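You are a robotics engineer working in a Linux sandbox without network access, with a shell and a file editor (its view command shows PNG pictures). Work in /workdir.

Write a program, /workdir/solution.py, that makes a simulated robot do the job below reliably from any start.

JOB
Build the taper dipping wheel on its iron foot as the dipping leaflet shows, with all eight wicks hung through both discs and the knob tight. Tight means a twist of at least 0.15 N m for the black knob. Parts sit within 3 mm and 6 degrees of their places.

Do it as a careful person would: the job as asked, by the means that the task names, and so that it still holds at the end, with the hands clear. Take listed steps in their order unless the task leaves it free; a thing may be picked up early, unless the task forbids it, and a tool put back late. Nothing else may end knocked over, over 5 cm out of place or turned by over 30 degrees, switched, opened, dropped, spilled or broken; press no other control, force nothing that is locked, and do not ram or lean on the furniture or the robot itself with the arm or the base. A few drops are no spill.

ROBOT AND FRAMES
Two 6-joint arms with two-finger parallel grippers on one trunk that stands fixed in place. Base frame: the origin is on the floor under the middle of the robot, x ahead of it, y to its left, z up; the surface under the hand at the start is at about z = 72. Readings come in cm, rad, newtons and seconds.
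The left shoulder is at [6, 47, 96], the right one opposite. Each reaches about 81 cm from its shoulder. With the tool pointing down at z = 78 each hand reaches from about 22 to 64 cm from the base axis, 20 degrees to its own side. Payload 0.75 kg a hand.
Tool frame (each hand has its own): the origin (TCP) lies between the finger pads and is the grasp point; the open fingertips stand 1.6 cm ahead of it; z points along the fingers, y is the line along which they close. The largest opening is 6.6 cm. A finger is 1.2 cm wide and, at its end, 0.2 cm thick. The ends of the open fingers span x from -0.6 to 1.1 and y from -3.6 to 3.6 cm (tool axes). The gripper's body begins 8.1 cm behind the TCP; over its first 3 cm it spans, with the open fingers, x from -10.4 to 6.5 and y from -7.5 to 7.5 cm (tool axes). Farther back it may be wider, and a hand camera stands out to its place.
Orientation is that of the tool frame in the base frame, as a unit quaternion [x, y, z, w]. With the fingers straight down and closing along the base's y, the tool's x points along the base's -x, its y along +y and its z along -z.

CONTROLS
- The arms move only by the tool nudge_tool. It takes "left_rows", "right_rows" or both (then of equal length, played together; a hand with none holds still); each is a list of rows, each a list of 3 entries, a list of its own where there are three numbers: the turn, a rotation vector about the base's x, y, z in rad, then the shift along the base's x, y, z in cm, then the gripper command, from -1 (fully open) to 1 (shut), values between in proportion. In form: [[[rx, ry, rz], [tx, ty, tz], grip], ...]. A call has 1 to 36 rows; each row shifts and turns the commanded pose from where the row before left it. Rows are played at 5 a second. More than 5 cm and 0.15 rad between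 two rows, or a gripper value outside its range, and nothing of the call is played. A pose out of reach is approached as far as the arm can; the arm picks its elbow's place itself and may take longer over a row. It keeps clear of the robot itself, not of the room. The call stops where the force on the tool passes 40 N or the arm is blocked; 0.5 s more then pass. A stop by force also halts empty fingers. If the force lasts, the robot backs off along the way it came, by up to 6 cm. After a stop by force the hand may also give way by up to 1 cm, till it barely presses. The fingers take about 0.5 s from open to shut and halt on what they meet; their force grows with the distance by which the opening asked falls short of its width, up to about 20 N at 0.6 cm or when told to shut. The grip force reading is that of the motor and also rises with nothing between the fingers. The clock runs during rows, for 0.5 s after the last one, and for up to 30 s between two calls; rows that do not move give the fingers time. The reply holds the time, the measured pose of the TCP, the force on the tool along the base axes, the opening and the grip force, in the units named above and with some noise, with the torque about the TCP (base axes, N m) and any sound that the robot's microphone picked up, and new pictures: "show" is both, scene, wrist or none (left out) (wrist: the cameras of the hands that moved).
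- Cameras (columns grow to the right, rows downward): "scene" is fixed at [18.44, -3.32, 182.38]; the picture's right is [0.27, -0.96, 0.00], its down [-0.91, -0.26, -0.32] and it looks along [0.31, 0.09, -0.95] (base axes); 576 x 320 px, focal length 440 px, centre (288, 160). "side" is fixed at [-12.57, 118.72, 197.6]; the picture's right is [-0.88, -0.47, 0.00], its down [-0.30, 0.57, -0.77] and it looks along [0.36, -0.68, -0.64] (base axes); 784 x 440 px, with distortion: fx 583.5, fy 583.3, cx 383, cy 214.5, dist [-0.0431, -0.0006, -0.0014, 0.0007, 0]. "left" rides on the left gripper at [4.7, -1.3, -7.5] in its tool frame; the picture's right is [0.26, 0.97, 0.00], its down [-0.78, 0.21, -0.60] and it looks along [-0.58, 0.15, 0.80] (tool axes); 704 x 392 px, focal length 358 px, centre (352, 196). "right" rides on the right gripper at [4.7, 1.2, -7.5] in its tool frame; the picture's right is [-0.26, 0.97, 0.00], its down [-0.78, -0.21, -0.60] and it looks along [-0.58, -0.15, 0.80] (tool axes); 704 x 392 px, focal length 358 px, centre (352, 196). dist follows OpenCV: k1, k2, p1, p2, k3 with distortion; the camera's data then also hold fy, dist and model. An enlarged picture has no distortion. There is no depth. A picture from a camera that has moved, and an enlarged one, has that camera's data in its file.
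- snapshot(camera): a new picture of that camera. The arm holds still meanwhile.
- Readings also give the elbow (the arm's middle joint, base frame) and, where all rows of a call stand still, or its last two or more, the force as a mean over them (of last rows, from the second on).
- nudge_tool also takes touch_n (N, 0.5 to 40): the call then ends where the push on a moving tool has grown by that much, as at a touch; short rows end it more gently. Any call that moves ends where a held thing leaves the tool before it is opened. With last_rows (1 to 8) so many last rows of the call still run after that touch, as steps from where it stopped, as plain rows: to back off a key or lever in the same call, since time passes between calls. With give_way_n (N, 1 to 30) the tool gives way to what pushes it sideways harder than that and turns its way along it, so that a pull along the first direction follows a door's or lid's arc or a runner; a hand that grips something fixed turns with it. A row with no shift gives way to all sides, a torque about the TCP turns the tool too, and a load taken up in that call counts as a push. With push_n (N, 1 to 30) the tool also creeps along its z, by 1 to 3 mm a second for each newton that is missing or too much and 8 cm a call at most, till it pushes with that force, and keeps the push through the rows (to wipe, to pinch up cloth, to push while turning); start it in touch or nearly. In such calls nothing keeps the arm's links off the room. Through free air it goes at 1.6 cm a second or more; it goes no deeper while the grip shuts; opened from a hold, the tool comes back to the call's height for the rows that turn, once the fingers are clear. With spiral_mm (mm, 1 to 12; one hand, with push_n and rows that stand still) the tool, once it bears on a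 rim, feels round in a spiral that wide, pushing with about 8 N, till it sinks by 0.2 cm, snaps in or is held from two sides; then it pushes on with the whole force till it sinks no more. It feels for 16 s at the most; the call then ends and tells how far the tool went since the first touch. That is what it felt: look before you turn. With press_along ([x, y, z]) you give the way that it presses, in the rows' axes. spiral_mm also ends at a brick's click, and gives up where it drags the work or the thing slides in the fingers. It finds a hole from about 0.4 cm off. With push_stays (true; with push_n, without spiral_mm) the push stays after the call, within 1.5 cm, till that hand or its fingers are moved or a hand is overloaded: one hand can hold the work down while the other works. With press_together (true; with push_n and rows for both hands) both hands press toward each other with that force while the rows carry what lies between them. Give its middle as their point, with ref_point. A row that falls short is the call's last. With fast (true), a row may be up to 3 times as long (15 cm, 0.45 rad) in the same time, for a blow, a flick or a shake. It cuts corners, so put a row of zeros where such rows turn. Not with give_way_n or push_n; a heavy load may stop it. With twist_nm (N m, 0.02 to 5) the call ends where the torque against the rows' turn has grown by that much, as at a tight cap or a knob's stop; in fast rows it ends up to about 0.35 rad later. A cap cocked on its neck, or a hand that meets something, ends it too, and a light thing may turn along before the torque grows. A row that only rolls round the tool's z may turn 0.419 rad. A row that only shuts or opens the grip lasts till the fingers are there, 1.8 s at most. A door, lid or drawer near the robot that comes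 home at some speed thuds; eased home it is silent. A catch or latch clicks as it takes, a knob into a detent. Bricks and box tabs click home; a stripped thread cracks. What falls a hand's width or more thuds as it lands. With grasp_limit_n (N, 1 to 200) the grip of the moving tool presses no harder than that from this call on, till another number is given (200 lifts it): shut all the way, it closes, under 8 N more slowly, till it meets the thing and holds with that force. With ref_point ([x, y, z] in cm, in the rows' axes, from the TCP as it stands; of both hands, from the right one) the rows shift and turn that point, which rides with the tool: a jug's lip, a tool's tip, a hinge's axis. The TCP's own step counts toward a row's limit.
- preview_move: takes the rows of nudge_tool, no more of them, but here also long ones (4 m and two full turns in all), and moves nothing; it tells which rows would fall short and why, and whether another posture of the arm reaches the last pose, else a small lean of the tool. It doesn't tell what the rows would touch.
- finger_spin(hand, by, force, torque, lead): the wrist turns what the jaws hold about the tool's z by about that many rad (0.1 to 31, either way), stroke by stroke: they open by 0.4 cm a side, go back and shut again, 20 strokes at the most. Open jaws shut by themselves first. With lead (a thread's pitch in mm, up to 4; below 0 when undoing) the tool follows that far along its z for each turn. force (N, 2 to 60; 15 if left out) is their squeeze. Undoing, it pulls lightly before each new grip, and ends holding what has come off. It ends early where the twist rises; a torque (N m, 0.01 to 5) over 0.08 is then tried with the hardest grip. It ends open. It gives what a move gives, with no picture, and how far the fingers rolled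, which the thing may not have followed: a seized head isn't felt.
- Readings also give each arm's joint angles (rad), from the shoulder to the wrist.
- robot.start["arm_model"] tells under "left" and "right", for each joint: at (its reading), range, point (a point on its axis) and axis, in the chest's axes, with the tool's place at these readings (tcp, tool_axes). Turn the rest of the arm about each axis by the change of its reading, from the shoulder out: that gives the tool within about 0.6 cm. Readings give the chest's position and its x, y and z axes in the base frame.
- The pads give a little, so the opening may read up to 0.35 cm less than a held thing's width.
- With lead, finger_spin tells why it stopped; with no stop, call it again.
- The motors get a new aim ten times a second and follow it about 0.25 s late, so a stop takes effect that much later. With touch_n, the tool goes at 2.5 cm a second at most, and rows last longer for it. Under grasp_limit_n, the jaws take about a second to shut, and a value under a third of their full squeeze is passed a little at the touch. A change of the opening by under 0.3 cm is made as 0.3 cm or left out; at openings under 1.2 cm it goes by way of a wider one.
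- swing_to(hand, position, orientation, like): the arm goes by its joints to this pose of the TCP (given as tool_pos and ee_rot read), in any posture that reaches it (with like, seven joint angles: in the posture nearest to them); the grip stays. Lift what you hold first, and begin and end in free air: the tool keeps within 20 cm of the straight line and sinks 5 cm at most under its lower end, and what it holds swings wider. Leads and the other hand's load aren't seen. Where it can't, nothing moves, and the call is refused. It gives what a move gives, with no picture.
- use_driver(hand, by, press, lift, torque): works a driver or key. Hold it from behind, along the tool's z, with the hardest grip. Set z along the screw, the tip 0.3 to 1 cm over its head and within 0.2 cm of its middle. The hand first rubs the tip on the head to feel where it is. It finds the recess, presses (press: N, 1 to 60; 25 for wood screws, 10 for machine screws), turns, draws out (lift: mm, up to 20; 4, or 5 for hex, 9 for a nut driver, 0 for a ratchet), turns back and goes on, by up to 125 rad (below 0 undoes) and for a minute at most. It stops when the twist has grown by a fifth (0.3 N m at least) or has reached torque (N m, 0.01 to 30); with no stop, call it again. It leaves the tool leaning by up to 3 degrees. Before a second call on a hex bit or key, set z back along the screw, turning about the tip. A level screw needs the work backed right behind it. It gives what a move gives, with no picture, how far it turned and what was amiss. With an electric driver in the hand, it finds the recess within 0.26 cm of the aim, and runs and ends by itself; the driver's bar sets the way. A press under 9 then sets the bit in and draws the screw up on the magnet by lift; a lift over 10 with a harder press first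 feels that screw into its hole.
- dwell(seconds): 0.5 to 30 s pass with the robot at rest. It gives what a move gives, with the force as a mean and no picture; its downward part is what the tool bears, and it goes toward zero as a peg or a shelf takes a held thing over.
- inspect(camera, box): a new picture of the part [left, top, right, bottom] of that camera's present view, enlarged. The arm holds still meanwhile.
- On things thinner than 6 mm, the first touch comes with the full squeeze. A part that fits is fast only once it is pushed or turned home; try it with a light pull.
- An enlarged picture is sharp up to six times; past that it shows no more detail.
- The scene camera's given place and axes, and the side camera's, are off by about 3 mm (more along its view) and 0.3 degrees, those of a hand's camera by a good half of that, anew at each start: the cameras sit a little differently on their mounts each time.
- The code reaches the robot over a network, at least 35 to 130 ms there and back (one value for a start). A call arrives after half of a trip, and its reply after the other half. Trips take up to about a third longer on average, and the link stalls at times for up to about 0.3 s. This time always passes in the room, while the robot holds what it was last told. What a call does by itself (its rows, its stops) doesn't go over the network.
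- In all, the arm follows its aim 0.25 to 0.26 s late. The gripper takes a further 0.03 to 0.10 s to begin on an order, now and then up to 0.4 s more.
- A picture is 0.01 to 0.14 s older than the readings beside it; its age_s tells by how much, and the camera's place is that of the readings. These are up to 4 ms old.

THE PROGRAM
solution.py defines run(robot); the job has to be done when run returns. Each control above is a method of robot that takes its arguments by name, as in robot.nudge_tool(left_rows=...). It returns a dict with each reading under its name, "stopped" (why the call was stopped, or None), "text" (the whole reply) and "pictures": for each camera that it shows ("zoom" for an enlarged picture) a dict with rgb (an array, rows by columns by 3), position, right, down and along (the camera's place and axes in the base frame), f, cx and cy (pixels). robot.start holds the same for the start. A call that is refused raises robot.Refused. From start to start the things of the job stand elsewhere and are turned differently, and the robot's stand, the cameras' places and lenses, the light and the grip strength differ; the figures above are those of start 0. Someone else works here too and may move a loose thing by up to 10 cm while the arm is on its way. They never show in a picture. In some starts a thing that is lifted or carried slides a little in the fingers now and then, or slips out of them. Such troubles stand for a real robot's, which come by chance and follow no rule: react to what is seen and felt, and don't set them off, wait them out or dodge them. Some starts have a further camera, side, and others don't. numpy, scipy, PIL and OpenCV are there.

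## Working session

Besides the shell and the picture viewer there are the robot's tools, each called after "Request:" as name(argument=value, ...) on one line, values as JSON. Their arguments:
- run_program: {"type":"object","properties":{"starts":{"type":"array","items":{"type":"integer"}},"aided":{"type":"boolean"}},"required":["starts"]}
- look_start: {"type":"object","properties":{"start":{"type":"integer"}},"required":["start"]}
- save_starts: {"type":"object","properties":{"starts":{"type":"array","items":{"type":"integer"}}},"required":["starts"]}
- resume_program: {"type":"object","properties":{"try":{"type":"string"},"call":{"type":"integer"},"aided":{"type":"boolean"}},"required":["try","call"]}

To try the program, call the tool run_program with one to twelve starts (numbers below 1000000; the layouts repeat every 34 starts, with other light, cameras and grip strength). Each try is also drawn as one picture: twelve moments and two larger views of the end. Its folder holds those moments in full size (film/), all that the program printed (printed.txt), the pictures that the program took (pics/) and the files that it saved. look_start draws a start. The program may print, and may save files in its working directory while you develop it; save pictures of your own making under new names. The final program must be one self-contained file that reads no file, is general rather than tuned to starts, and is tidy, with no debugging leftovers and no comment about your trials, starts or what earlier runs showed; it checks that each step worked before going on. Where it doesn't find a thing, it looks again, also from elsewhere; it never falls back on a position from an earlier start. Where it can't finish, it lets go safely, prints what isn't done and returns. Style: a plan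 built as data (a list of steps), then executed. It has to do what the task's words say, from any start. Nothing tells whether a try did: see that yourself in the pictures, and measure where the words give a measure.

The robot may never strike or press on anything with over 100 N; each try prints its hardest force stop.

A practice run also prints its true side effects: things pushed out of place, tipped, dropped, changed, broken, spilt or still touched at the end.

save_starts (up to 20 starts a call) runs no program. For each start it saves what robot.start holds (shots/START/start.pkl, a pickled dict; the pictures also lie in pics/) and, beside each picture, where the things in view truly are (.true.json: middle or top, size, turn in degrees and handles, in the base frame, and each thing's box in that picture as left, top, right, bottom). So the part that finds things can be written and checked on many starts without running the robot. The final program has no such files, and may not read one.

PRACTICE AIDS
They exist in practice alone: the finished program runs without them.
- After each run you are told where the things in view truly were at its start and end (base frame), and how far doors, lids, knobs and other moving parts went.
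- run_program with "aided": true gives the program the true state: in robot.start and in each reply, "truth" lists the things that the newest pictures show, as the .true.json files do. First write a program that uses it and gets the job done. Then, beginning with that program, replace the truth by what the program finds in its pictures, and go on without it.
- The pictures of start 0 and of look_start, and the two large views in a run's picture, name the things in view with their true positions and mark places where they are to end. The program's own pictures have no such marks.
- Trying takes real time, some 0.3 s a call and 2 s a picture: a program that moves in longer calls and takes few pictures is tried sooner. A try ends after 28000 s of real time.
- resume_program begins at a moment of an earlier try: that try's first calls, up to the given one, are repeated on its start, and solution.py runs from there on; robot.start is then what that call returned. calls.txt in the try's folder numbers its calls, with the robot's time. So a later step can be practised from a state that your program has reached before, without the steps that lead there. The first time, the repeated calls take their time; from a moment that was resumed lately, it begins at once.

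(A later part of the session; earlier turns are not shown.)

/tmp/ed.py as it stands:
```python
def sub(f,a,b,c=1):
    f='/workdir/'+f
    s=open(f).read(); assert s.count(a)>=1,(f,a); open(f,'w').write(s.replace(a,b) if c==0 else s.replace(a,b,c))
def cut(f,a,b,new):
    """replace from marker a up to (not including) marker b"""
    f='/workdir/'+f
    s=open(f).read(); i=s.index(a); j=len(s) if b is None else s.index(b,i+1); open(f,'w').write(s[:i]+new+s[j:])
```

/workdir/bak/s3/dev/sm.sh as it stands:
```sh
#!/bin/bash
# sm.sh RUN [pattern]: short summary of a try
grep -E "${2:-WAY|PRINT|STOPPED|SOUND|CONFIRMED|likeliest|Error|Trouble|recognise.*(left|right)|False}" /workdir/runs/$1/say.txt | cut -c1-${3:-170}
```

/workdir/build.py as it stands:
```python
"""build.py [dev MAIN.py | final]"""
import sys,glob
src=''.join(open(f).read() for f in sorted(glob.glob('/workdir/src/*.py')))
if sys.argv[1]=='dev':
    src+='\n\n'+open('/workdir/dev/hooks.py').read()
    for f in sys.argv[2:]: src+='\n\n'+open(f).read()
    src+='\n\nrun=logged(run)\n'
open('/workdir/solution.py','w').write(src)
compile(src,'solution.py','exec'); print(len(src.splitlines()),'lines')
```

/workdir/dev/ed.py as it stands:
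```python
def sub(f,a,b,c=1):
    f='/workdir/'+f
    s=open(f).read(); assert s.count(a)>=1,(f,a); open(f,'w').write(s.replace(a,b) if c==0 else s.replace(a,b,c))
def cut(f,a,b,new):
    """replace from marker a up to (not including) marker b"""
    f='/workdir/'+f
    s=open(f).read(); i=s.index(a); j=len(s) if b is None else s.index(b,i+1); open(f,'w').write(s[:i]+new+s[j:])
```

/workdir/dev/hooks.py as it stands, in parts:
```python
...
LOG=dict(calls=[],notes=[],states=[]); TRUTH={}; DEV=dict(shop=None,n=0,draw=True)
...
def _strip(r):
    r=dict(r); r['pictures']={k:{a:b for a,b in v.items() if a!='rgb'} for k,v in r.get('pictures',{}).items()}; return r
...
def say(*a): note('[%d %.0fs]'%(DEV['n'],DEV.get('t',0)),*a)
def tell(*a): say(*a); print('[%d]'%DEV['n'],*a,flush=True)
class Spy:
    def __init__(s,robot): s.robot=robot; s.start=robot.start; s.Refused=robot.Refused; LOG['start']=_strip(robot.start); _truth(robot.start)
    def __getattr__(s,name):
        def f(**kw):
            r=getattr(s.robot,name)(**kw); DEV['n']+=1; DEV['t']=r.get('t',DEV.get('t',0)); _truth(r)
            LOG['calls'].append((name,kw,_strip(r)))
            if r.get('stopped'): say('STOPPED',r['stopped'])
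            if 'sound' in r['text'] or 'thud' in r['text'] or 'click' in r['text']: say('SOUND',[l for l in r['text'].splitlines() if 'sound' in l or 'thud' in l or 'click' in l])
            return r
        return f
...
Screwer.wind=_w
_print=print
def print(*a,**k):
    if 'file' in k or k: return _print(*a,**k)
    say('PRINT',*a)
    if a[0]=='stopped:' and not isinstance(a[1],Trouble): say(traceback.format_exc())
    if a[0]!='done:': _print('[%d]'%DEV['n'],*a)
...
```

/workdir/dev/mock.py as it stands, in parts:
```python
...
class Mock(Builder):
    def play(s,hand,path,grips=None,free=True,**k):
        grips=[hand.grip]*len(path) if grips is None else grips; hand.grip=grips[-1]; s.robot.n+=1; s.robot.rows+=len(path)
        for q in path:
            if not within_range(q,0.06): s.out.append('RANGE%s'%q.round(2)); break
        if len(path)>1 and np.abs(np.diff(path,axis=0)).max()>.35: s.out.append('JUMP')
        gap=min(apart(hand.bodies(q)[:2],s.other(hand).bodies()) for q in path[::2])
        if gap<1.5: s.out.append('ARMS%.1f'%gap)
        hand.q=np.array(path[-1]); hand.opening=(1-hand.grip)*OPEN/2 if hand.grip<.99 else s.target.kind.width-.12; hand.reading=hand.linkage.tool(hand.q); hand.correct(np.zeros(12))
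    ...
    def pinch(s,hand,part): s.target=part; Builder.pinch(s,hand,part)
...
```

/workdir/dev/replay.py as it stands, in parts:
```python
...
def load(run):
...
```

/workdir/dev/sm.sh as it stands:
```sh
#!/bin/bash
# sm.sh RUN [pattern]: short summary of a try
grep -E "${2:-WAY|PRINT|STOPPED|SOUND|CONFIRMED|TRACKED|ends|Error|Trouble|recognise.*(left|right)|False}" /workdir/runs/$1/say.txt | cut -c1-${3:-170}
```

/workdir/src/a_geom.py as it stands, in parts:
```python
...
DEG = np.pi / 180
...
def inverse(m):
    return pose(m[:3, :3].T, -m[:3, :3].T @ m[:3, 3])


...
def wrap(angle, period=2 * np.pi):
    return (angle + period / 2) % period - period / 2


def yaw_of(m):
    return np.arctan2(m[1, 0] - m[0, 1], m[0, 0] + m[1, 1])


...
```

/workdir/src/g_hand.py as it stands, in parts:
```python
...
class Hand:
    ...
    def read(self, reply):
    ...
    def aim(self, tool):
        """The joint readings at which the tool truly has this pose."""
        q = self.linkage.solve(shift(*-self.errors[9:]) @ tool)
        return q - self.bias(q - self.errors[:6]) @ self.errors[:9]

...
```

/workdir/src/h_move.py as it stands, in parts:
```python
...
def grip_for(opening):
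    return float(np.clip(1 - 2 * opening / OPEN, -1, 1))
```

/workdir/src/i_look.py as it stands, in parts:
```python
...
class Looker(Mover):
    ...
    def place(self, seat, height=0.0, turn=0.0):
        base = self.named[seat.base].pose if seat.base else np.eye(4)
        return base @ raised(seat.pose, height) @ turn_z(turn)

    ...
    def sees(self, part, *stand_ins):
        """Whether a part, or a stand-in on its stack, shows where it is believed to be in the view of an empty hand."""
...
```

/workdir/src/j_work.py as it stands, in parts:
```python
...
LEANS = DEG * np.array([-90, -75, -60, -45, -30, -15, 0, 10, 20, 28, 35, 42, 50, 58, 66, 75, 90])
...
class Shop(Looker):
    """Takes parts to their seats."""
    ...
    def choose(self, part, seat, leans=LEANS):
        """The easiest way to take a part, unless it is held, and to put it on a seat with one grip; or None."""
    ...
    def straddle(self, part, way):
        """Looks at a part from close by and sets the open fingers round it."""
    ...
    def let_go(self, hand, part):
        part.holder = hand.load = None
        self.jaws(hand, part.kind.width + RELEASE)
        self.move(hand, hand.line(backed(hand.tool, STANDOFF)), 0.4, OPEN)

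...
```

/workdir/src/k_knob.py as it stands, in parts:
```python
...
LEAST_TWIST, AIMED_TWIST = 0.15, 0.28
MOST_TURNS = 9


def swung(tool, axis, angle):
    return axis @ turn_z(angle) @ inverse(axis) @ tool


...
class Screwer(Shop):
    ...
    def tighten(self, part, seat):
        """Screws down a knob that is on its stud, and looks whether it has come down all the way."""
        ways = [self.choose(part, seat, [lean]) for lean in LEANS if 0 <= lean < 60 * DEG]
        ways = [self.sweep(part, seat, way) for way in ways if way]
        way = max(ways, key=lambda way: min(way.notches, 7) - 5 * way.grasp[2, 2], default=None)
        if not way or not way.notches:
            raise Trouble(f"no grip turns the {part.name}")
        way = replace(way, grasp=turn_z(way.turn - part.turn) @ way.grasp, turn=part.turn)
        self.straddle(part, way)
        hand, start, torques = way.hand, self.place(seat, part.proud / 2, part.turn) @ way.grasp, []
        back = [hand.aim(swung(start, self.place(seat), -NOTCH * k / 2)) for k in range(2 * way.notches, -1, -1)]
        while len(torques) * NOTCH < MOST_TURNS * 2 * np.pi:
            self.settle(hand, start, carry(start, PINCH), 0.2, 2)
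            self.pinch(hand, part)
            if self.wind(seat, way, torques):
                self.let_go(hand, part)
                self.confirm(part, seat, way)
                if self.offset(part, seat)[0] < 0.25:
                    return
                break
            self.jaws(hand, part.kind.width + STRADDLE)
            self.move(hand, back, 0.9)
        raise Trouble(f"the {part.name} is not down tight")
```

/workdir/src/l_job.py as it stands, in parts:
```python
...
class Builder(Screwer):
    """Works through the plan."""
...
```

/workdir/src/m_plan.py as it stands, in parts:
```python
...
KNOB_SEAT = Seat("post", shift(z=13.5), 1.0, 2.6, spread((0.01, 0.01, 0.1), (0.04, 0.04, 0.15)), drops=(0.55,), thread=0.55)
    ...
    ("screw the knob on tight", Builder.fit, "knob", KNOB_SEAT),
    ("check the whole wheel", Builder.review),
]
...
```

View /workdir/runs/018_start7/film.png

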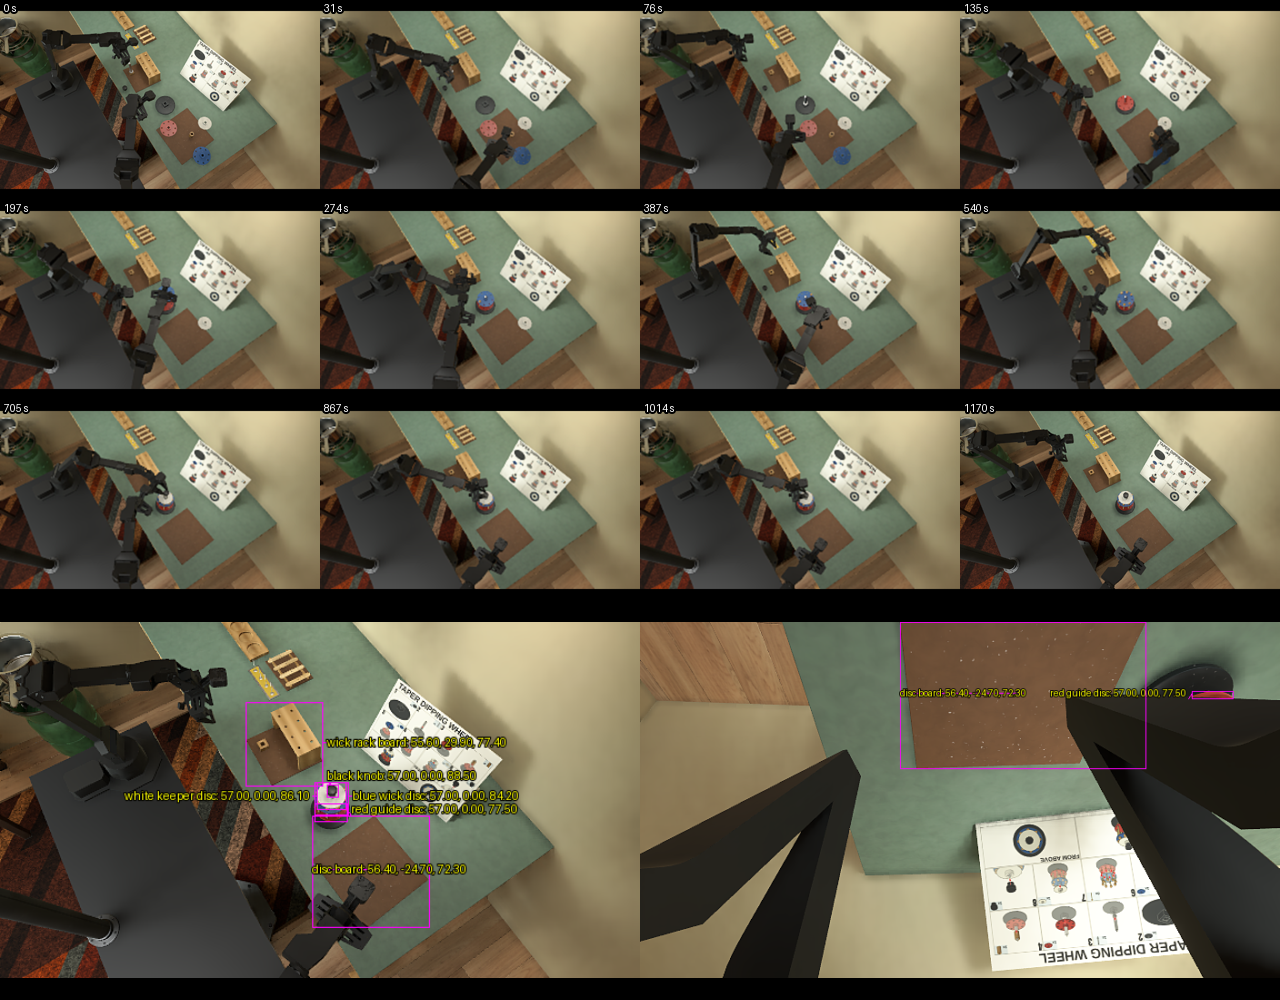

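```bash
cd /workdir
grep -E "slipped out|not where it was|missed|SOUND|STOPPED" runs/*/say.txt | cut -c1-220
```

```text
runs/009_start0/say.txt:[11 6s] scene missed []
runs/009_start12/say.txt:[10 6s] scene missed ['knob']
runs/009_start15/say.txt:[13 6s] scene missed []
runs/009_start18/say.txt:[10 6s] scene missed ['knob']
runs/009_start19/say.txt:[11 6s] scene missed []
runs/009_start2/say.txt:[12 6s] scene missed ['leaflet', 'knob']
runs/009_start3/say.txt:[11 6s] scene missed ['foot', 'red disc', 'sleeve']
runs/009_start7/say.txt:[12 6s] scene missed []
runs/011_start1/say.txt:[69 91s] STOPPED stopped in row 6 (right hand): the held thing left the tool; the commanded pose is now the measured one
runs/011_start1/say.txt:[69 91s] SOUND ['heard: thud']
runs/012_start4/say.txt:[61 89s] STOPPED stopped in row 6 (right hand): the held thing left the tool; the commanded pose is now the measured one
runs/012_start4/say.txt:[61 89s] PRINT red disc: the red disc has slipped out
runs/013_start0/say.txt:[79 136s] PRINT sleeve: the sleeve is not where it was
runs/013_start0/say.txt:[235 471s] PRINT wick: the wick is not where it was
runs/013_start0/say.txt:[245 487s] PRINT wick: the wick is not where it was
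runs/013_start0/say.txt:[257 507s] PRINT wick: the wick is not where it was
runs/013_start0/say.txt:[267 524s] PRINT wick: the wick is not where it was
runs/013_start0/say.txt:[279 543s] PRINT wick: the wick is not where it was
runs/013_start0/say.txt:[289 560s] PRINT wick: the wick is not where it was
runs/013_start0/say.txt:[301 579s] PRINT wick: the wick is not where it was
runs/013_start0/say.txt:[311 596s] PRINT wick: the wick is not where it was
runs/017_start16/say.txt:[74 124s] PRINT red disc: the red disc is not where it was
```

```bash
cd /workdir && python3 - <<'E'
import pickle,numpy as np
np.set_printoptions(precision=2,suppress=True,linewidth=200)
for run,N in (('011_start1',69),('012_start4',61)):
    log=pickle.load(open('runs/%s/log.pkl'%run,'rb'))
    for n in range(N-3,N+2):
        if n>len(log['calls']): break
        name,kw,r=log['calls'][n-1]
        tr=[t for t in r.get('truth') or [] if t['name']=='red guide disc']
        print(n,name,{k:len(v) if isinstance(v,list) else v for k,v in kw.items()},r.get('t'),r.get('right_tool_pos'),r.get('right_gripper_width'),r.get('right_grasp_force'),[(t['centre'],t.get('tilt')) for t in tr])
    for row in log['calls'][N-1][1]['right_rows'][:7]: print('    ',np.array(row[0]),np.array(row[1]),row[2])
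for run,name in (('013_start0','wooden sleeve'),('017_start16','red guide disc')):
    log=pickle.load(open('runs/%s/log.pkl'%run,'rb')); old=None
    for n,(c,kw,r) in enumerate(log['calls'][:85],1):
        tr=[t for t in r.get('truth') or [] if t['name']==name]
        if tr:
            if old is not None and np.linalg.norm(np.array(tr[0]['centre'])-old['centre'])>1: print(run,n,r.get('t'),list(kw),r.get('right_tool_pos'),old['centre'],old['yaw'],'->',tr[0]['centre'],tr[0]['yaw'],tr[0].get('tilt'))
            old=tr[0]
E
```

```text
66 nudge_tool {'right_rows': 3} 83.0 [39.12, -21.26, 75.16] 2.89 32.8 [([39.2, -21.0, 73.6], 0)]
67 nudge_tool {'right_rows': 6} 84.8 [39.05, -21.35, 77.9] 2.85 33.2 [([39.1, -21.0, 76.2], 1)]
68 nudge_tool {'left_rows': 14} 88.3 [39.05, -21.35, 77.91] 2.85 32.7 [([39.1, -21.0, 76.2], 1)]
69 nudge_tool {'right_rows': 23} 90.8 [40.82, -17.49, 87.69] 0.0 25.8 [([39.9, -19.4, 73.6], 0)]
     [ 0.01 -0.    0.01] [0.09 0.16 0.94] 1.0
     [0.01 0.   0.01] [-0.18  0.02  1.82] 1.0
     [-0.02 -0.02 -0.04] [0.4  0.8  2.66] 1.0
     [-0.03 -0.02 -0.09] [0.56 1.06 2.1 ] 1.0
     [-0.03 -0.02 -0.09] [0.52 1.03 1.64] 1.0
     [-0.02 -0.03 -0.09] [0.66 1.1  1.15] 1.0
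     [-0.02 -0.02 -0.09] [0.56 1.08 0.85] 1.0Traceback (most recent call last):
  File "<stdin>", line 4, in <module>
EOFError: Ran out of input
```

```bash
cd /workdir && python3 - <<'E'
import pickle,numpy as np
np.set_printoptions(precision=2,suppress=True,linewidth=200)
for run,name in (('013_start0','wooden sleeve'),('017_start16','red guide disc')):
  try:
    log=pickle.load(open('runs/%s/log.pkl'%run,'rb')); old=None
    for n,(c,kw,r) in enumerate(log['calls'][:85],1):
        tr=[t for t in r.get('truth') or [] if t['name']==name]
        if tr:
            if old is not None and np.linalg.norm(np.array(tr[0]['centre'])-old['centre'])>1: print(run,n,r.get('t'),list(kw),r.get('right_tool_pos'),old['centre'],old['yaw'],'->',tr[0]['centre'],tr[0]['yaw'],tr[0].get('tilt'))
            old=tr[0]
  except Exception as e: print(run,e)
E
sed -n '/\[6[01] 8/,+12p' runs/012_start4/say.txt | cut -c1-160 | head -30; grep -B3 -A12 "sleeve is not where" runs/013_start0/say.txt | cut -c1-160
```

```text
013_start0 78 135.9 ['right_rows'] [59.02, -34.6, 77.9] [61.6, -39.9, 73.4] -164.0 -> [60.1, -45.5, 73.4] -56.0 90
017_start16 73 124.4 ['right_rows'] [52.71, -20.99, 79.56] [51.3, -17.8, 73.6] 92.0 -> [46.8, -22.1, 73.6] 90.0 0
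017_start16 74 None ['camera', 'box'] None [46.8, -22.1, 73.6] 90.0 -> [45.9, -22.9, 73.6] 90.0 0
017_start16 75 125.8 ['left_rows'] [52.72, -20.99, 79.56] [45.9, -22.9, 73.6] 90.0 -> [44.5, -24.2, 73.6] 89.0 0
[61 89s] STOPPED stopped in row 6 (right hand): the held thing left the tool; the commanded pose is now the measured one
[61 89s] PRINT red disc: the red disc has slipped out
[66 100s] study right reach 0.42 0.1s
      foot         ok  share 0.83 n 275 moved [-0.02 -0.02  0.  ] 0.1deg  err [-0.08 -0.2   0.04] yaw -0.5 tilt 0.0/0
      post         ok  share 0.86 n 115 moved [-0.01 -0.01  0.02] 0.8deg  err [-0.13 -0.27 -0.02] yaw -0.2 tilt 0.8/0
[68 102s] study left reach 0.61 0.3s
      rack         ok  share 0.84 n 319 moved [ 0.01 -0.02 -0.  ] 0.2deg  
      wick         ok  share 0.75 n  39 moved [-0.05  0.   -0.01] 0.2deg  err [-0.01 -0.26  0.09] yaw -0.5 tilt 0.1/0
      wick         ok  share 0.72 n  39 moved [-0.01  0.02 -0.01] 0.3deg  err [ 0.11 -0.25  0.1 ] yaw -0.5 tilt 0.2/0
      wick         ok  share 0.75 n  39 moved [-0.09 -0.   -0.02] 0.3deg  err [-0.   -0.28  0.09] yaw -0.5 tilt 0.3/0
      wick         ok  share 0.84 n  39 moved [-0.11 -0.02 -0.01] 0.3deg  err [ 0.06 -0.29  0.09] yaw -0.5 tilt 0.2/0
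      wick         ok  share 0.94 n  23 moved [-0.04  0.01 -0.01] 0.2deg  err [ 0.07 -0.32  0.1 ] yaw -0.5 tilt 0.1/0
      wick         ok  share 0.93 n  23 moved [-0.04  0.01 -0.01] 0.2deg  err [ 0.04 -0.32  0.11] yaw -0.5 tilt 0.1/0
[77 130s] WAY sleeve right lean 45 drop 0.0
[79 136s] study right reach 0.44 0.0s
      sleeve       NO  share 0.03 n 210 moved [0. 0. 0.] 0.0deg  err [ 1.39  5.57 -0.17] yaw -25.5 tilt 90.0/90
[79 136s] PRINT sleeve: the sleeve is not where it was
[84 146s] study right reach 0.42 0.1s
      foot         ok  share 0.76 n  77 moved [-0.01  0.01  0.  ] 0.1deg  err [ 0.05 -0.01 -0.01] yaw -0.0 tilt 0.1/0
      post         ok  share 0.99 n  17 moved [-0.04 -0.02 -0.01] 0.6deg  err [ 0.   -0.06 -0.1 ] yaw 0.4 tilt 0.3/0
      red disc     ok  share 0.88 n 386 moved [-0.07 -0.05 -0.03] 0.2deg  err [ 0.09  0.03 -0.07] yaw 0.1 tilt 0.1/0
[86 149s] study left reach 0.62 0.3s
      rack         ok  share 0.81 n 330 moved [ 0.02 -0.02 -0.  ] 0.0deg  err [ 0.13 -0.03  0.  ] yaw -0.2 tilt 0.1/0
      wick         ok  share 0.70 n  39 moved [-0.12 -0.01 -0.01] 0.2deg  err [-0.03 -0.02  0.07] yaw -0.2 tilt 0.1/0
      wick         ok  share 0.75 n  38 moved [-0.06 -0.   -0.01] 0.2deg  err [ 0.04 -0.05  0.08] yaw -0.2 tilt 0.3/0
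      wick         ok  share 0.71 n  38 moved [-0.04  0.05 -0.01] 0.5deg  err [ 0.08 -0.02  0.08] yaw -0.2 tilt 0.5/0
      wick         ok  share 0.69 n  38 moved [-0.07 -0.03 -0.01] 0.0deg  err [ 0.06 -0.06  0.09] yaw -0.2 tilt 0.1/0
      wick         ok  share 0.73 n  21 moved [-0.07 -0.02 -0.01] 0.1deg  err [ 0.02 -0.08  0.08] yaw -0.2 tilt 0.2/0
      wick         ok  share 0.69 n  21 moved [-0.02  0.   -0.01] 0.2deg  err [ 0.09 -0.06  0.09] yaw -0.2 tilt 0.3/0
```

```bash
cd /workdir && python3 - <<'E'
exec(open('/workdir/dev/ed.py').read())
s=open('src/k_knob.py').read()
if 'def square_up' not in s:
    s+='''
    def square_up(self, name, seat):
        """Tightening twists the post and the discs within their play.  This turns them back by the knob."""
        knob, foot, disc = self.named[name], self.named["foot"], self.named["blue disc"]
        for _ in range(3):
            twist = wrap(yaw_of(inverse(foot.pose) @ disc.pose), np.pi / 2) if self.sees(disc) else 0.0
            way = abs(twist) > DEG and self.choose(knob, seat, KNOB_LEANS)
            if not way:
                return
            hand, angles = way.hand, np.clip(-twist, -4 * DEG, 4 * DEG) * np.array([1, 2, 3, 3]) / 3
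            self.straddle(knob, way)
            self.pinch(hand, knob)
            self.play(hand, [hand.aim(swung(hand.tool, self.place(seat), angle)) for angle in angles], free=False)
            self.let_go(hand, knob)
'''
    open('src/k_knob.py','w').write(s)
    sub('src/k_knob.py','MOST_TURNS = 9\n','MOST_TURNS = 9\nKNOB_LEANS = LEANS[(LEANS >= 0) & (LEANS < 60 * DEG)]\n')
    sub('src/k_knob.py','for lean in LEANS if 0 <= lean < 60 * DEG]','for lean in KNOB_LEANS]')
    sub('src/m_plan.py','''    ("check the whole wheel"''','''    ("turn the wheel square with its foot", Builder.square_up, "knob", KNOB_SEAT),
    ("check the whole wheel"''')
s=open('dev/hooks.py').read()
if 'DROPS' not in s:
    sub('dev/hooks.py','''            r=getattr(s.robot,name)(**kw); DEV''','''            r=(name=='nudge_tool' and inject(s.robot,kw)) or getattr(s.robot,name)(**kw); DEV''')
    sub('dev/hooks.py','class Spy:','''DROPS=[]; TAKEN=[]
def which_start(robot):
    return min(range(20),key=lambda k:np.linalg.norm(np.subtract(*[r['left_tool_pos']+r['right_tool_pos'] for r in (robot.start,pickle.load(open('/workdir/shots/%d/start.pkl'%k,'rb')))])))
def inject(robot,kw):
    """DROPS: (name, nth of that name, moving call since the grip, row)"""
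    for hand in DEV['shop'].hands:
        key=hand.side+'_rows'; p=hand.load
        if p and key in kw:
            if p not in TAKEN: TAKEN.append(p); p_calls[p]=0
            spec=next((d for d in DROPS if d[:3]==(p.name,[q for q in TAKEN if q.name==p.name].index(p)+1,p_calls[p])),None); p_calls[p]+=1
            if spec:
                DROPS.remove(spec); z=[0,0,0]; rows=kw[key][:spec[3]]+[[z,z,grip_for(p.kind.width+.6)]]*2+[[z,z,1.]]*3
                r=dict(robot.nudge_tool(**{key:rows})); DEV['extra']=DEV.get('extra',0)+1
                for _ in range(2):
                    if r.get('stopped') or r[hand.side+'_grasp_force']<10: r=dict(robot.nudge_tool(**{key:[[z,z,1.]]*3})); LOG['calls'].append(('nudge_tool',{},_strip(r))); DEV['n']+=1
                r['stopped']='INJECTED drop of %s'%(spec,); return r
p_calls={}
class Spy:''')
    sub('dev/hooks.py','_print=print','''_sees=Shop.sees
def _se(s,part,*a):
    r=_sees(s,part,*a)
    if part.name=='blue disc' and s.named['knob'].seat: say('TWIST',r,'%.1f'%(wrap(yaw_of(inverse(s.named['foot'].pose)@part.pose),np.pi/2)/DEG),[(n,TRUTH[n][0]['yaw']) for n in ('blue disc','post','knob','foot') if n in TRUTH])
    return r
Shop.sees=_se
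_print=print''')
open('dev/x_drop.py','w').write('''_run=run
def run(robot):
    DROPS.extend({
     1:[('post',1,0,5),('sleeve',1,1,2),('wick',1,0,5),('knob',1,1,2)],
     2:[('red disc',1,1,9),('wick',2,1,9),('white keeper',1,1,3),('knob',1,1,5)],
     4:[('sleeve',1,1,5),('blue disc',1,1,3),('wick',7,1,1)],
     6:[('post',1,1,2),('knob',1,0,4)],
     8:[('sleeve',1,0,5),('wick',1,1,4),('knob',1,1,3)],
     9:[('post',1,1,9),('wick',3,0,8)],
    }.get(which_start(robot),[]))
    _run(robot)
''')
E
python3 -c "
import pickle;r=pickle.load(open('/workdir/shots/1/start.pkl','rb'));print(type(r['left_tool_pos']))"; python3 build.py dev dev/x_drop.py
```

```text
<class 'list'>
2261 lines
```

Request:
run_program(starts=[1,2,4,6,8,9], aided=true)

```text
start 1: the program ran to its end; ended at 1305 s after 701 calls; force stops 0; side effects: none; picture: runs/019_start1/film.png
truly, at the start (base frame, cm): square post middle [41.0, 36.0, 79.9], turned -90.0 degrees; red guide disc middle [39.2, -20.9, 73.6], turned -93.0 degrees; blue wick disc middle [41.3, -35.1, 73.7], turned -20.0 degrees; wooden sleeve middle [51.5, -38.7, 74.9], turned -17.0 degrees; white keeper disc middle [62.2, -25.7, 73.2], turned 5.0 degrees; weighted wick middle [50.0, 38.5, 79.0], turned 0.0 degrees; weighted wick middle [50.0, 33.5, 79.0], turned 0.0 degrees; weighted wick middle [50.0, 28.5, 79.0], turned 0.0 degrees; weighted wick middle [50.0, 23.5, 79.0], turned 0.0 degrees; weighted wick middle [55.0, 38.5, 79.0], turned 0.0 degrees; weighted wick middle [55.0, 33.5, 79.0], turned 0.0 degrees; weighted wick middle [55.0, 28.5, 79.0], turned 0.0 degrees; weighted wick middle [55.0, 23.5, 79.0], turned 0.0 degrees; black knob middle [32.1, 25.5, 73.5], turned -84.0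 degrees; wick rack board middle [47.0, 31.0, 77.4], turned -90.0 degrees; iron foot middle [47.0, 0.0, 73.7], turned -90.0 degrees
truly, at the end (base frame, cm): square post middle [47.0, 0.0, 80.8], turned -89.0 degrees; red guide disc middle [47.0, 0.0, 77.5], turned -179.0 degrees; blue wick disc middle [47.0, 0.0, 84.2], turned -89.0 degrees; wooden sleeve middle [47.0, 0.0, 80.8], turned 1.0 degrees; white keeper disc middle [47.0, 0.0, 86.1], turned 1.0 degrees; weighted wick middle [47.1, -4.4, 79.9], turned -106.0 degrees; weighted wick middle [47.0, 4.5, 79.9], turned -45.0 degrees; weighted wick middle [42.5, 0.0, 79.9], turned -43.0 degrees; weighted wick middle [51.5, 0.0, 79.9], turned -88.0 degrees; weighted wick middle [50.2, -3.0, 79.9], turned -70.0 degrees; weighted wick middle [43.8, 3.1, 79.9], turned -29.0 degrees; weighted wick middle [43.9, -3.1, 79.9], turned 1.0 degrees; weighted wick middle [50.2, 3.1, 79.9], turned -69.0 degrees; black knob middle [47.0, 0.0, 88.5], turned -157.0 degrees; wick rack board middle [47.1, 31.0, 77.4], turned -90.0 degrees; disc board middle [45.5, -28.5, 72.3], turned -93.0 degrees
[64] post: the post has slipped out
[122] sleeve: the sleeve has slipped out
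[209] wick: the wick has slipped out
[436] knob: the knob has slipped out

start 2: the program ran to its end; ended at 1597 s after 798 calls; force stops 0; side effects: none; picture: runs/019_start2/film.png
truly, at the start (base frame, cm): square post middle [40.3, 34.6, 79.9], turned -88.0 degrees; red guide disc middle [40.8, -19.6, 73.6], turned -97.0 degrees; blue wick disc middle [42.5, -39.1, 73.7], turned 89.0 degrees; wooden sleeve middle [39.5, -28.5, 74.9], turned -69.0 degrees; white keeper disc middle [63.5, -19.2, 73.3], turned -24.0 degrees; weighted wick middle [49.2, 37.4, 79.0], turned 2.0 degrees; weighted wick middle [49.4, 32.4, 79.0], turned 2.0 degrees; weighted wick middle [49.6, 27.4, 79.0], turned 2.0 degrees; weighted wick middle [49.8, 22.4, 79.0], turned 2.0 degrees; weighted wick middle [54.2, 37.6, 79.0], turned 2.0 degrees; weighted wick middle [54.4, 32.6, 79.0], turned 2.0 degrees; weighted wick middle [54.6, 27.6, 79.0], turned 2.0 degrees; weighted wick middle [54.8, 22.7, 79.0], turned 2.0 degrees; black knob middle [30.8, 22.8, 73.5], turned 161.0 degrees; wick rack board middle [46.5, 29.8, 77.4], turned -88.0 degrees; iron foot middle [47.0, 0.0, 73.7], turned -90.0 degrees
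truly, at the end (base frame, cm): square post middle [47.0, 0.0, 80.8], turned -91.0 degrees; red guide disc middle [47.0, 0.0, 77.5], turned -2.0 degrees; blue wick disc middle [47.0, 0.0, 84.2], turned -2.0 degrees; wooden sleeve middle [47.0, 0.0, 80.8], turned 179.0 degrees; white keeper disc middle [47.0, 0.0, 86.1], turned -2.0 degrees; weighted wick middle [46.6, -4.4, 79.9], turned -116.0 degrees; weighted wick middle [47.1, 4.5, 79.9], turned -32.0 degrees; weighted wick middle [42.5, 0.3, 79.9], turned -102.0 degrees; weighted wick middle [51.3, -0.2, 79.9], turned -143.0 degrees; weighted wick middle [49.9, -3.3, 79.9], turned -82.0 degrees; weighted wick middle [44.0, 3.4, 79.9], turned -33.0 degrees; weighted wick middle [43.7, -2.9, 79.9], turned -47.0 degrees; weighted wick middle [50.2, 3.0, 79.9], turned -35.0 degrees; black knob middle [47.0, 0.0, 88.5], turned 75.0 degrees; wick rack board middle [46.5, 29.8, 77.4], turned -88.0 degrees; disc board middle [46.7, -27.6, 72.3], turned -97.0 degrees
[60] red disc: the red disc has slipped out
[174] wick: the wick has slipped out
[193] wick: the wick is not where it was
[212] wick: the wick is not where it was
[231] wick: the wick is not where it was
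[250] wick: the wick is not where it was
[273] wick: the wick is not where it was
[481] white keeper: the white keeper has slipped out
[517] knob: the knob has slipped out

start 4: the program ran to its end; ended at 1116 s after 763 calls; force stops 0; side effects: dip sleeve on the floor; picture: runs/019_start4/film.png
truly, at the start (base frame, cm): square post middle [40.6, 35.4, 79.9], turned -89.0 degrees; red guide disc middle [40.4, -17.3, 73.6], turned -91.0 degrees; blue wick disc middle [35.3, -34.1, 73.7], turned -140.0 degrees; wooden sleeve middle [54.0, -37.5, 74.9], turned 24.0 degrees; white keeper disc middle [58.6, -26.1, 73.4], turned 108.0 degrees; weighted wick middle [49.6, 38.1, 79.0], turned 1.0 degrees; weighted wick middle [49.7, 33.1, 79.0], turned 1.0 degrees; weighted wick middle [49.7, 28.1, 79.0], turned 1.0 degrees; weighted wick middle [49.8, 23.1, 79.0], turned 1.0 degrees; weighted wick middle [54.6, 38.2, 79.0], turned 1.0 degrees; weighted wick middle [54.7, 33.2, 79.0], turned 1.0 degrees; weighted wick middle [54.7, 28.2, 79.0], turned 1.0 degrees; weighted wick middle [54.8, 23.2, 79.0], turned 1.0 degrees; black knob middle [44.5, 27.7, 74.1], turned 37.0 degrees; iron foot middle [47.0, 0.0, 73.7], turned -90.0 degrees; wick rack board middle [46.7, 30.5, 77.4], turned -89.0 degrees
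truly, at the end (base frame, cm): square post middle [47.0, 0.0, 80.8], turned -180.0 degrees; red guide disc middle [46.9, 0.0, 77.5], turned 0.0 degrees; blue wick disc middle [35.3, -34.1, 73.7], turned -140.0 degrees; wooden sleeve middle [48.5, -68.6, 1.4], turned -64.0 degrees; white keeper disc middle [58.6, -26.1, 73.4], turned 108.0 degrees; weighted wick middle [49.6, 38.1, 79.0], turned 1.0 degrees; weighted wick middle [49.7, 33.1, 79.0], turned 1.0 degrees; weighted wick middle [49.7, 28.1, 79.0], turned 1.0 degrees; weighted wick middle [49.8, 23.1, 79.0], turned 1.0 degrees; weighted wick middle [54.6, 38.2, 79.0], turned 1.0 degrees; weighted wick middle [54.6, 33.2, 79.0], turned 1.0 degrees; weighted wick middle [54.7, 28.2, 79.0], turned 1.0 degrees; weighted wick middle [54.8, 23.2, 79.0], turned 1.0 degrees; black knob middle [44.5, 27.7, 74.1], turned 37.0 degrees; wick rack board middle [46.7, 30.5, 77.4], turned -89.0 degrees; disc board middle [47.1, -24.6, 72.3], turned -91.0 degrees
[85] sleeve: the sleeve has slipped out
[108] sleeve: no grip takes the sleeve to its seat
[222] sleeve: the sleeve is nowhere to be seen
[331] sleeve: the sleeve is nowhere to be seen
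[435] sleeve: the sleeve is nowhere to be seen
[539] sleeve: the sleeve is nowhere to be seen
[647] sleeve: the sleeve is nowhere to be seen
[759] sleeve: the sleeve is nowhere to be seen
[759] stopped: the sleeve could not be fitted
[763] not done: slide the sleeve onto the post
[763] not done: slide the blue disc onto the post
[763] not done: hang wick 1 through both discs
[763] not done: hang wick 2 through both discs
[763] not done: hang wick 3 through both discs
[763] not done: hang wick 4 through both discs
[763] not done: hang wick 5 through both discs
[763] not done: hang wick 6 through both discs
[763] not done: hang wick 7 through both discs
[763] not done: hang wick 8 through both discs
[763] not done: slide the white keeper onto the post
[763] not done: screw the knob on tight
[763] not done: turn the wheel square with its foot
[763] not done: check the whole wheel

start 6: the program ran to its end; ended at 856 s after 524 calls; force stops 0; side effects: none; picture: runs/019_start6/film.png
truly, at the start (base frame, cm): square post middle [35.3, 39.5, 79.9], turned -91.0 degrees; red guide disc middle [36.5, -11.6, 73.6], turned 10.0 degrees; blue wick disc middle [37.2, -31.0, 73.7], turned 28.0 degrees; wooden sleeve middle [49.9, -32.8, 74.9], turned 42.0 degrees; white keeper disc middle [59.5, -12.5, 73.2], turned -105.0 degrees; weighted wick middle [44.3, 41.9, 79.0], turned -1.0 degrees; weighted wick middle [44.3, 36.9, 79.0], turned -1.0 degrees; weighted wick middle [44.2, 31.9, 79.0], turned -1.0 degrees; weighted wick middle [44.1, 26.9, 79.0], turned -1.0 degrees; weighted wick middle [49.3, 41.8, 79.0], turned -1.0 degrees; weighted wick middle [49.3, 36.8, 79.0], turned -1.0 degrees; weighted wick middle [49.2, 31.8, 79.0],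 turned -1.0 degrees; weighted wick middle [49.1, 26.8, 79.0], turned -1.0 degrees; black knob middle [38.0, 31.3, 74.1], turned 127.0 degrees; iron foot middle [42.0, 5.0, 73.7], turned -90.0 degrees; wick rack board middle [41.2, 34.4, 77.4], turned -91.0 degrees
truly, at the end (base frame, cm): square post middle [34.5, 39.8, 81.9], turned -90.0 degrees; red guide disc middle [36.5, -11.6, 73.6], turned 10.0 degrees; blue wick disc middle [37.2, -31.0, 73.7], turned 28.0 degrees; wooden sleeve middle [49.9, -32.8, 74.9], turned 42.0 degrees; white keeper disc middle [59.5, -12.5, 73.2], turned -105.0 degrees; weighted wick middle [44.3, 41.9, 79.0], turned -1.0 degrees; weighted wick middle [44.3, 36.9, 79.0], turned -1.0 degrees; weighted wick middle [44.2, 31.9, 79.0], turned -1.0 degrees; weighted wick middle [44.1, 26.9, 79.0], turned -1.0 degrees; weighted wick middle [49.3, 41.8, 79.0], turned -1.0 degrees; weighted wick middle [49.3, 36.8, 79.0], turned -1.0 degrees; weighted wick middle [49.2, 31.8, 79.0], turned -1.0 degrees; weighted wick middle [49.1, 26.8, 79.0], turned -1.0 degrees; black knob middle [38.0, 31.3, 74.1], turned 127.0 degrees; wick rack board middle [41.2, 34.4, 77.4], turned -91.0 degrees; disc board middle [42.0, -20.0, 72.3], turned -90.0 degrees
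[38] post: the post has slipped out
[84] post: no grip takes the post to its seat
[149] post: no grip takes the post to its seat
[180] post: no grip takes the post to its seat
[310] post: the post is nowhere to be seen
[339] post: no grip takes the post to its seat
[387] post: no grip takes the post to its seat
[520] post: the post is nowhere to be seen
[520] stopped: the post could not be fitted
[524] not done: stand the post in the foot
[524] not done: slide the red disc onto the post
[524] not done: slide the sleeve onto the post
[524] not done: slide the blue disc onto the post
[524] not done: hang wick 1 through both discs
[524] not done: hang wick 2 through both discs
[524] not done: hang wick 3 through both discs
[524] not done: hang wick 4 through both discs
[524] not done: hang wick 5 through both discs
[524] not done: hang wick 6 through both discs
[524] not done: hang wick 7 through both discs
[524] not done: hang wick 8 through both discs
[524] not done: slide the white keeper onto the post
[524] not done: screw the knob on tight
[524] not done: turn the wheel square with its foot
[524] not done: check the whole wheel

start 8: the program ran to its end; ended at 1445 s after 901 calls; force stops 0; side effects: none; picture: runs/019_start8/film.png
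truly, at the start (base frame, cm): square post middle [41.0, 36.0, 79.9], turned -90.0 degrees; red guide disc middle [44.1, -22.3, 73.6], turned 108.0 degrees; blue wick disc middle [43.0, -41.4, 73.5], turned -8.0 degrees; wooden sleeve middle [53.9, -33.0, 74.9], turned -97.0 degrees; white keeper disc middle [61.1, -23.2, 73.4], turned 52.0 degrees; weighted wick middle [50.0, 38.5, 79.0], turned 0.0 degrees; weighted wick middle [50.0, 33.5, 79.0], turned 0.0 degrees; weighted wick middle [50.0, 28.5, 79.0], turned 0.0 degrees; weighted wick middle [50.0, 23.5, 79.0], turned 0.0 degrees; weighted wick middle [55.0, 38.5, 79.0], turned 0.0 degrees; weighted wick middle [55.0, 33.5, 79.0], turned 0.0 degrees; weighted wick middle [55.0, 28.5, 79.0], turned 0.0 degrees; weighted wick middle [55.0, 23.5, 79.0], turned 0.0 degrees; black knob middle [32.4, 34.0, 73.5], turned -167.0 degrees; iron foot middle [47.0, 0.0, 73.7], turned -90.0 degrees; wick rack board middle [47.0, 31.0, 77.4], turned -90.0 degrees
truly, at the end (base frame, cm): square post middle [47.0, 0.0, 80.8], turned -90.0 degrees; red guide disc middle [47.0, 0.0, 77.5], turned 0.0 degrees; blue wick disc middle [47.0, 0.0, 84.2], turned -180.0 degrees; wooden sleeve middle [47.0, 0.0, 80.8], turned -1.0 degrees; white keeper disc middle [61.1, -23.2, 73.4], turned 52.0 degrees; weighted wick middle [50.0, 38.5, 79.0], turned 0.0 degrees; weighted wick middle [50.0, 33.5, 79.0], turned 0.0 degrees; weighted wick middle [50.0, 28.5, 79.0], turned 0.0 degrees; weighted wick middle [54.3, 22.6, 73.1], turned 79.0 degrees; weighted wick middle [55.0, 38.5, 79.0], turned 0.0 degrees; weighted wick middle [55.0, 33.5, 79.0], turned 0.0 degrees; weighted wick middle [55.0, 28.5, 79.0], turned 0.0 degrees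; weighted wick middle [55.0, 23.5, 79.0], turned 0.0 degrees; black knob middle [32.4, 34.0, 73.5], turned -167.0 degrees; wick rack board middle [47.0, 31.0, 77.4], turned -90.0 degrees; disc board middle [47.7, -25.0, 72.3], turned -97.0 degrees
[103] sleeve: the sleeve has slipped out
[164] wick: the wick has slipped out
[275] wick: the wick is nowhere to be seen
[378] wick: the wick is nowhere to be seen
[486] wick: the wick is nowhere to be seen
[584] wick: the wick is nowhere to be seen
[690] wick: the wick is nowhere to be seen
[794] wick: the wick is nowhere to be seen
[897] wick: the wick is nowhere to be seen
[897] stopped: the wick could not be fitted
[901] not done: hang wick 1 through both discs
[901] not done: hang wick 2 through both discs
[901] not done: hang wick 3 through both discs
[901] not done: hang wick 4 through both discs
[901] not done: hang wick 5 through both discs
[901] not done: hang wick 6 through both discs
[901] not done: hang wick 7 through both discs
[901] not done: hang wick 8 through both discs
[901] not done: slide the white keeper onto the post
[901] not done: screw the knob on tight
[901] not done: turn the wheel square with its foot
[901] not done: check the whole wheel

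start 9: the program ran to its end; ended at 1335 s after 665 calls; force stops 0; side effects: none; picture: runs/019_start9/film.png
truly, at the start (base frame, cm): square post middle [36.0, 36.0, 79.9], turned -90.0 degrees; red guide disc middle [35.9, -18.0, 73.6], turned -93.0 degrees; blue wick disc middle [30.1, -41.0, 73.5], turned 1.0 degrees; wooden sleeve middle [41.5, -28.7, 74.9], turned 81.0 degrees; white keeper disc middle [50.9, -23.8, 73.4], turned -104.0 degrees; weighted wick middle [45.0, 38.5, 79.0], turned 0.0 degrees; weighted wick middle [45.0, 33.5, 79.0], turned 0.0 degrees; weighted wick middle [45.0, 28.5, 79.0], turned 0.0 degrees; weighted wick middle [45.0, 23.5, 79.0], turned 0.0 degrees; weighted wick middle [50.0, 38.5, 79.0], turned 0.0 degrees; weighted wick middle [50.0, 33.5, 79.0], turned 0.0 degrees; weighted wick middle [50.0, 28.5, 79.0], turned 0.0 degrees; weighted wick middle [50.0, 23.5, 79.0], turned 0.0 degrees; black knob middle [25.5, 35.9, 73.5], turned -23.0 degrees; iron foot middle [42.0, 0.0, 73.7], turned -90.0 degrees; wick rack board middle [42.0, 31.0, 77.4], turned -90.0 degrees
truly, at the end (base frame, cm): square post middle [42.0, 0.0, 80.8], turned 1.0 degrees; red guide disc middle [42.0, 0.0, 77.5], turned -2.0 degrees; blue wick disc middle [42.0, 0.0, 84.2], turned 178.0 degrees; wooden sleeve middle [42.0, 0.0, 80.8], turned 179.0 degrees; white keeper disc middle [42.0, 0.0, 86.1], turned -90.0 degrees; weighted wick middle [42.2, 4.6, 79.9], turned -31.0 degrees; weighted wick middle [41.7, -4.4, 79.9], turned -16.0 degrees; weighted wick middle [46.3, -0.2, 79.9], turned -93.0 degrees; weighted wick middle [37.5, 0.3, 79.9], turned -50.0 degrees; weighted wick middle [38.9, 3.4, 79.9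], turned -15.0 degrees; weighted wick middle [44.9, -3.2, 79.9], turned 11.0 degrees; weighted wick middle [45.1, 3.0, 79.9], turned -17.0 degrees; weighted wick middle [38.7, -2.9, 79.9], turned -37.0 degrees; black knob middle [42.0, 0.0, 88.5], turned 96.0 degrees; wick rack board middle [42.0, 31.0, 77.4], turned -90.0 degrees; disc board middle [42.2, -25.6, 72.3], turned -93.0 degrees
[37] post: the post has slipped out
[51] post: the post is not where it was
[224] wick: the wick has slipped out
[235] wick: the wick is not where it was
[407] knob: the knob is not where it was
```

```bash
cd /workdir
for k in 1 2 9; do grep -E "TWIST" runs/019_start$k/say.txt | cut -c1-170; done; echo; bash dev/sm.sh 019_start9 "PRINT|STOPPED|SOUND|recognise.*(left|right)" 150 | grep -v done: | head -30; echo;  bash dev/sm.sh 019_start2 "PRINT|STOPPED|SOUND|WAY wick|recognise.*wick" 150 | grep -v done: | sed -n 4,34p
```

```text
[681 1262s] TWIST True -3.4 [('blue disc', -93.0), ('post', -92.0), ('knob', -161.0), ('foot', -90.0)]
[691 1278s] TWIST True 0.1 [('blue disc', -89.0), ('post', -89.0), ('knob', -157.0), ('foot', -90.0)]
[774 1542s] TWIST True -1.2 [('blue disc', -3.0), ('post', -92.0), ('knob', 74.0), ('foot', -90.0)]
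[788 1570s] TWIST True -0.3 [('blue disc', -2.0), ('post', -91.0), ('knob', 75.0), ('foot', -90.0)]
[645 1288s] TWIST True -3.1 [('blue disc', 175.0), ('post', -2.0), ('knob', 93.0), ('foot', -90.0)]
[655 1305s] TWIST True -0.3 [('blue disc', 178.0), ('post', 1.0), ('knob', 96.0), ('foot', -90.0)]

[37 56s] STOPPED INJECTED drop of ('post', 1, 1, 9)
[37 56s] PRINT post: the post has slipped out
[46 69s] recognise left post [36.97  8.86] True ['0.84/0', '0.63/2', '0.84/3', '0.66/5'] err [-0.06  0.19  0.14] yaw 1.8 tilt 94.8/94
[51 79s] PRINT post: the post is not where it was
[60 93s] recognise left post [36.72  8.95] True ['0.79/1', '0.65/1', '0.79/1', '0.65/2'] err [-0.31  0.37  0.47] yaw 2.0 tilt 94.9/94
[78 137s] recognise left post [58.63  4.64] True ['0.76/0', '0.66/2', '0.76/0', '0.61/3'] err [-0.18  0.3   0.37] yaw -1.0 tilt 92.8/94
[224 463s] STOPPED INJECTED drop of ('wick', 3, 0, 8)
[224 463s] PRINT wick: the wick has slipped out
[235 486s] PRINT wick: the wick is not where it was
[407 869s] PRINT knob: the knob is not where it was
[415 885s] recognise left knob [24.88 45.58] True ['0.71/2', '0.47/2', '0.41/8', '0.44/1'] err [-0.4   0.07  0.23] yaw 15.9 tilt 2.7/0

[141 273s] WAY wick left lean 42 drop 0.1
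[167 333s] WAY wick left lean 20 drop 0.1
[174 350s] STOPPED INJECTED drop of ('wick', 2, 1, 9)
[174 350s] SOUND ['heard: thud']
[174 350s] PRINT wick: the wick has slipped out
[188 375s] recognise left wick [40.52  5.85] True ['0.80/2', '0.80/1', '0.80/2', '0.18/0'] err [0.35 0.2  0.39] yaw 2.5 tilt 85.0/87
[190 378s] WAY wick left lean 66 drop 0.1
[193 388s] PRINT wick: the wick is not where it was
[207 415s] recognise left wick [40.65  5.85] True ['0.79/0', '0.22/0', '0.79/1', '0.21/0'] err [0.31 0.21 0.35] yaw 0.7 tilt 86.3/87
[209 418s] WAY wick left lean 58 drop 0.1
[212 428s] PRINT wick: the wick is not where it was
[227 460s] recognise left wick [40.66  5.84] True ['0.79/0', '0.79/0', '0.21/1', '0.19/0'] err [0.3  0.18 0.31] yaw 1.5 tilt 86.2/87
[229 463s] WAY wick left lean 58 drop 0.1
[231 469s] PRINT wick: the wick is not where it was
[246 500s] recognise left wick [40.54  5.8 ] True ['0.78/0', '0.78/1', '0.18/2', '0.20/2'] err [0.3  0.15 0.35] yaw 1.4 tilt 86.1/87
[248 504s] WAY wick left lean 58 drop 0.1
[250 510s] PRINT wick: the wick is not where it was
[267 548s] recognise left wick [ 40.82 -12.57] False ['0.39/0', '0.43/0', '0.21/1', '0.22/0'] 
[268 548s] recognise left wick [40.65  5.81] True ['0.81/0', '0.80/0', '0.26/1', '0.20/1'] err [0.23 0.2  0.37] yaw 1.4 tilt 86.1/87
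[270 552s] WAY wick left lean 58 drop 0.1
[273 561s] PRINT wick: the wick is not where it was
[289 594s] recognise left wick [40.6   5.82] True ['0.80/0', '0.24/1', '0.20/0', '0.17/0'] err [0.27 0.14 0.32] yaw 1.8 tilt 86.5/87
[291 597s] WAY wick left lean 58 drop 0.1
[323 666s] WAY wick left lean 20 drop 0.1
[352 720s] WAY wick left lean 42 drop 0.1
[377 784s] WAY wick left lean 28 drop 0.1
[400 831s] WAY wick left lean 28 drop 0.1
[426 892s] WAY wick left lean 20 drop 0.1
[448 942s] WAY wick left lean 35 drop 0.1
[481 1025s] STOPPED INJECTED drop of ('white keeper', 1, 1, 3)
[481 1025s] PRINT white keeper: the white keeper has slipped out
```

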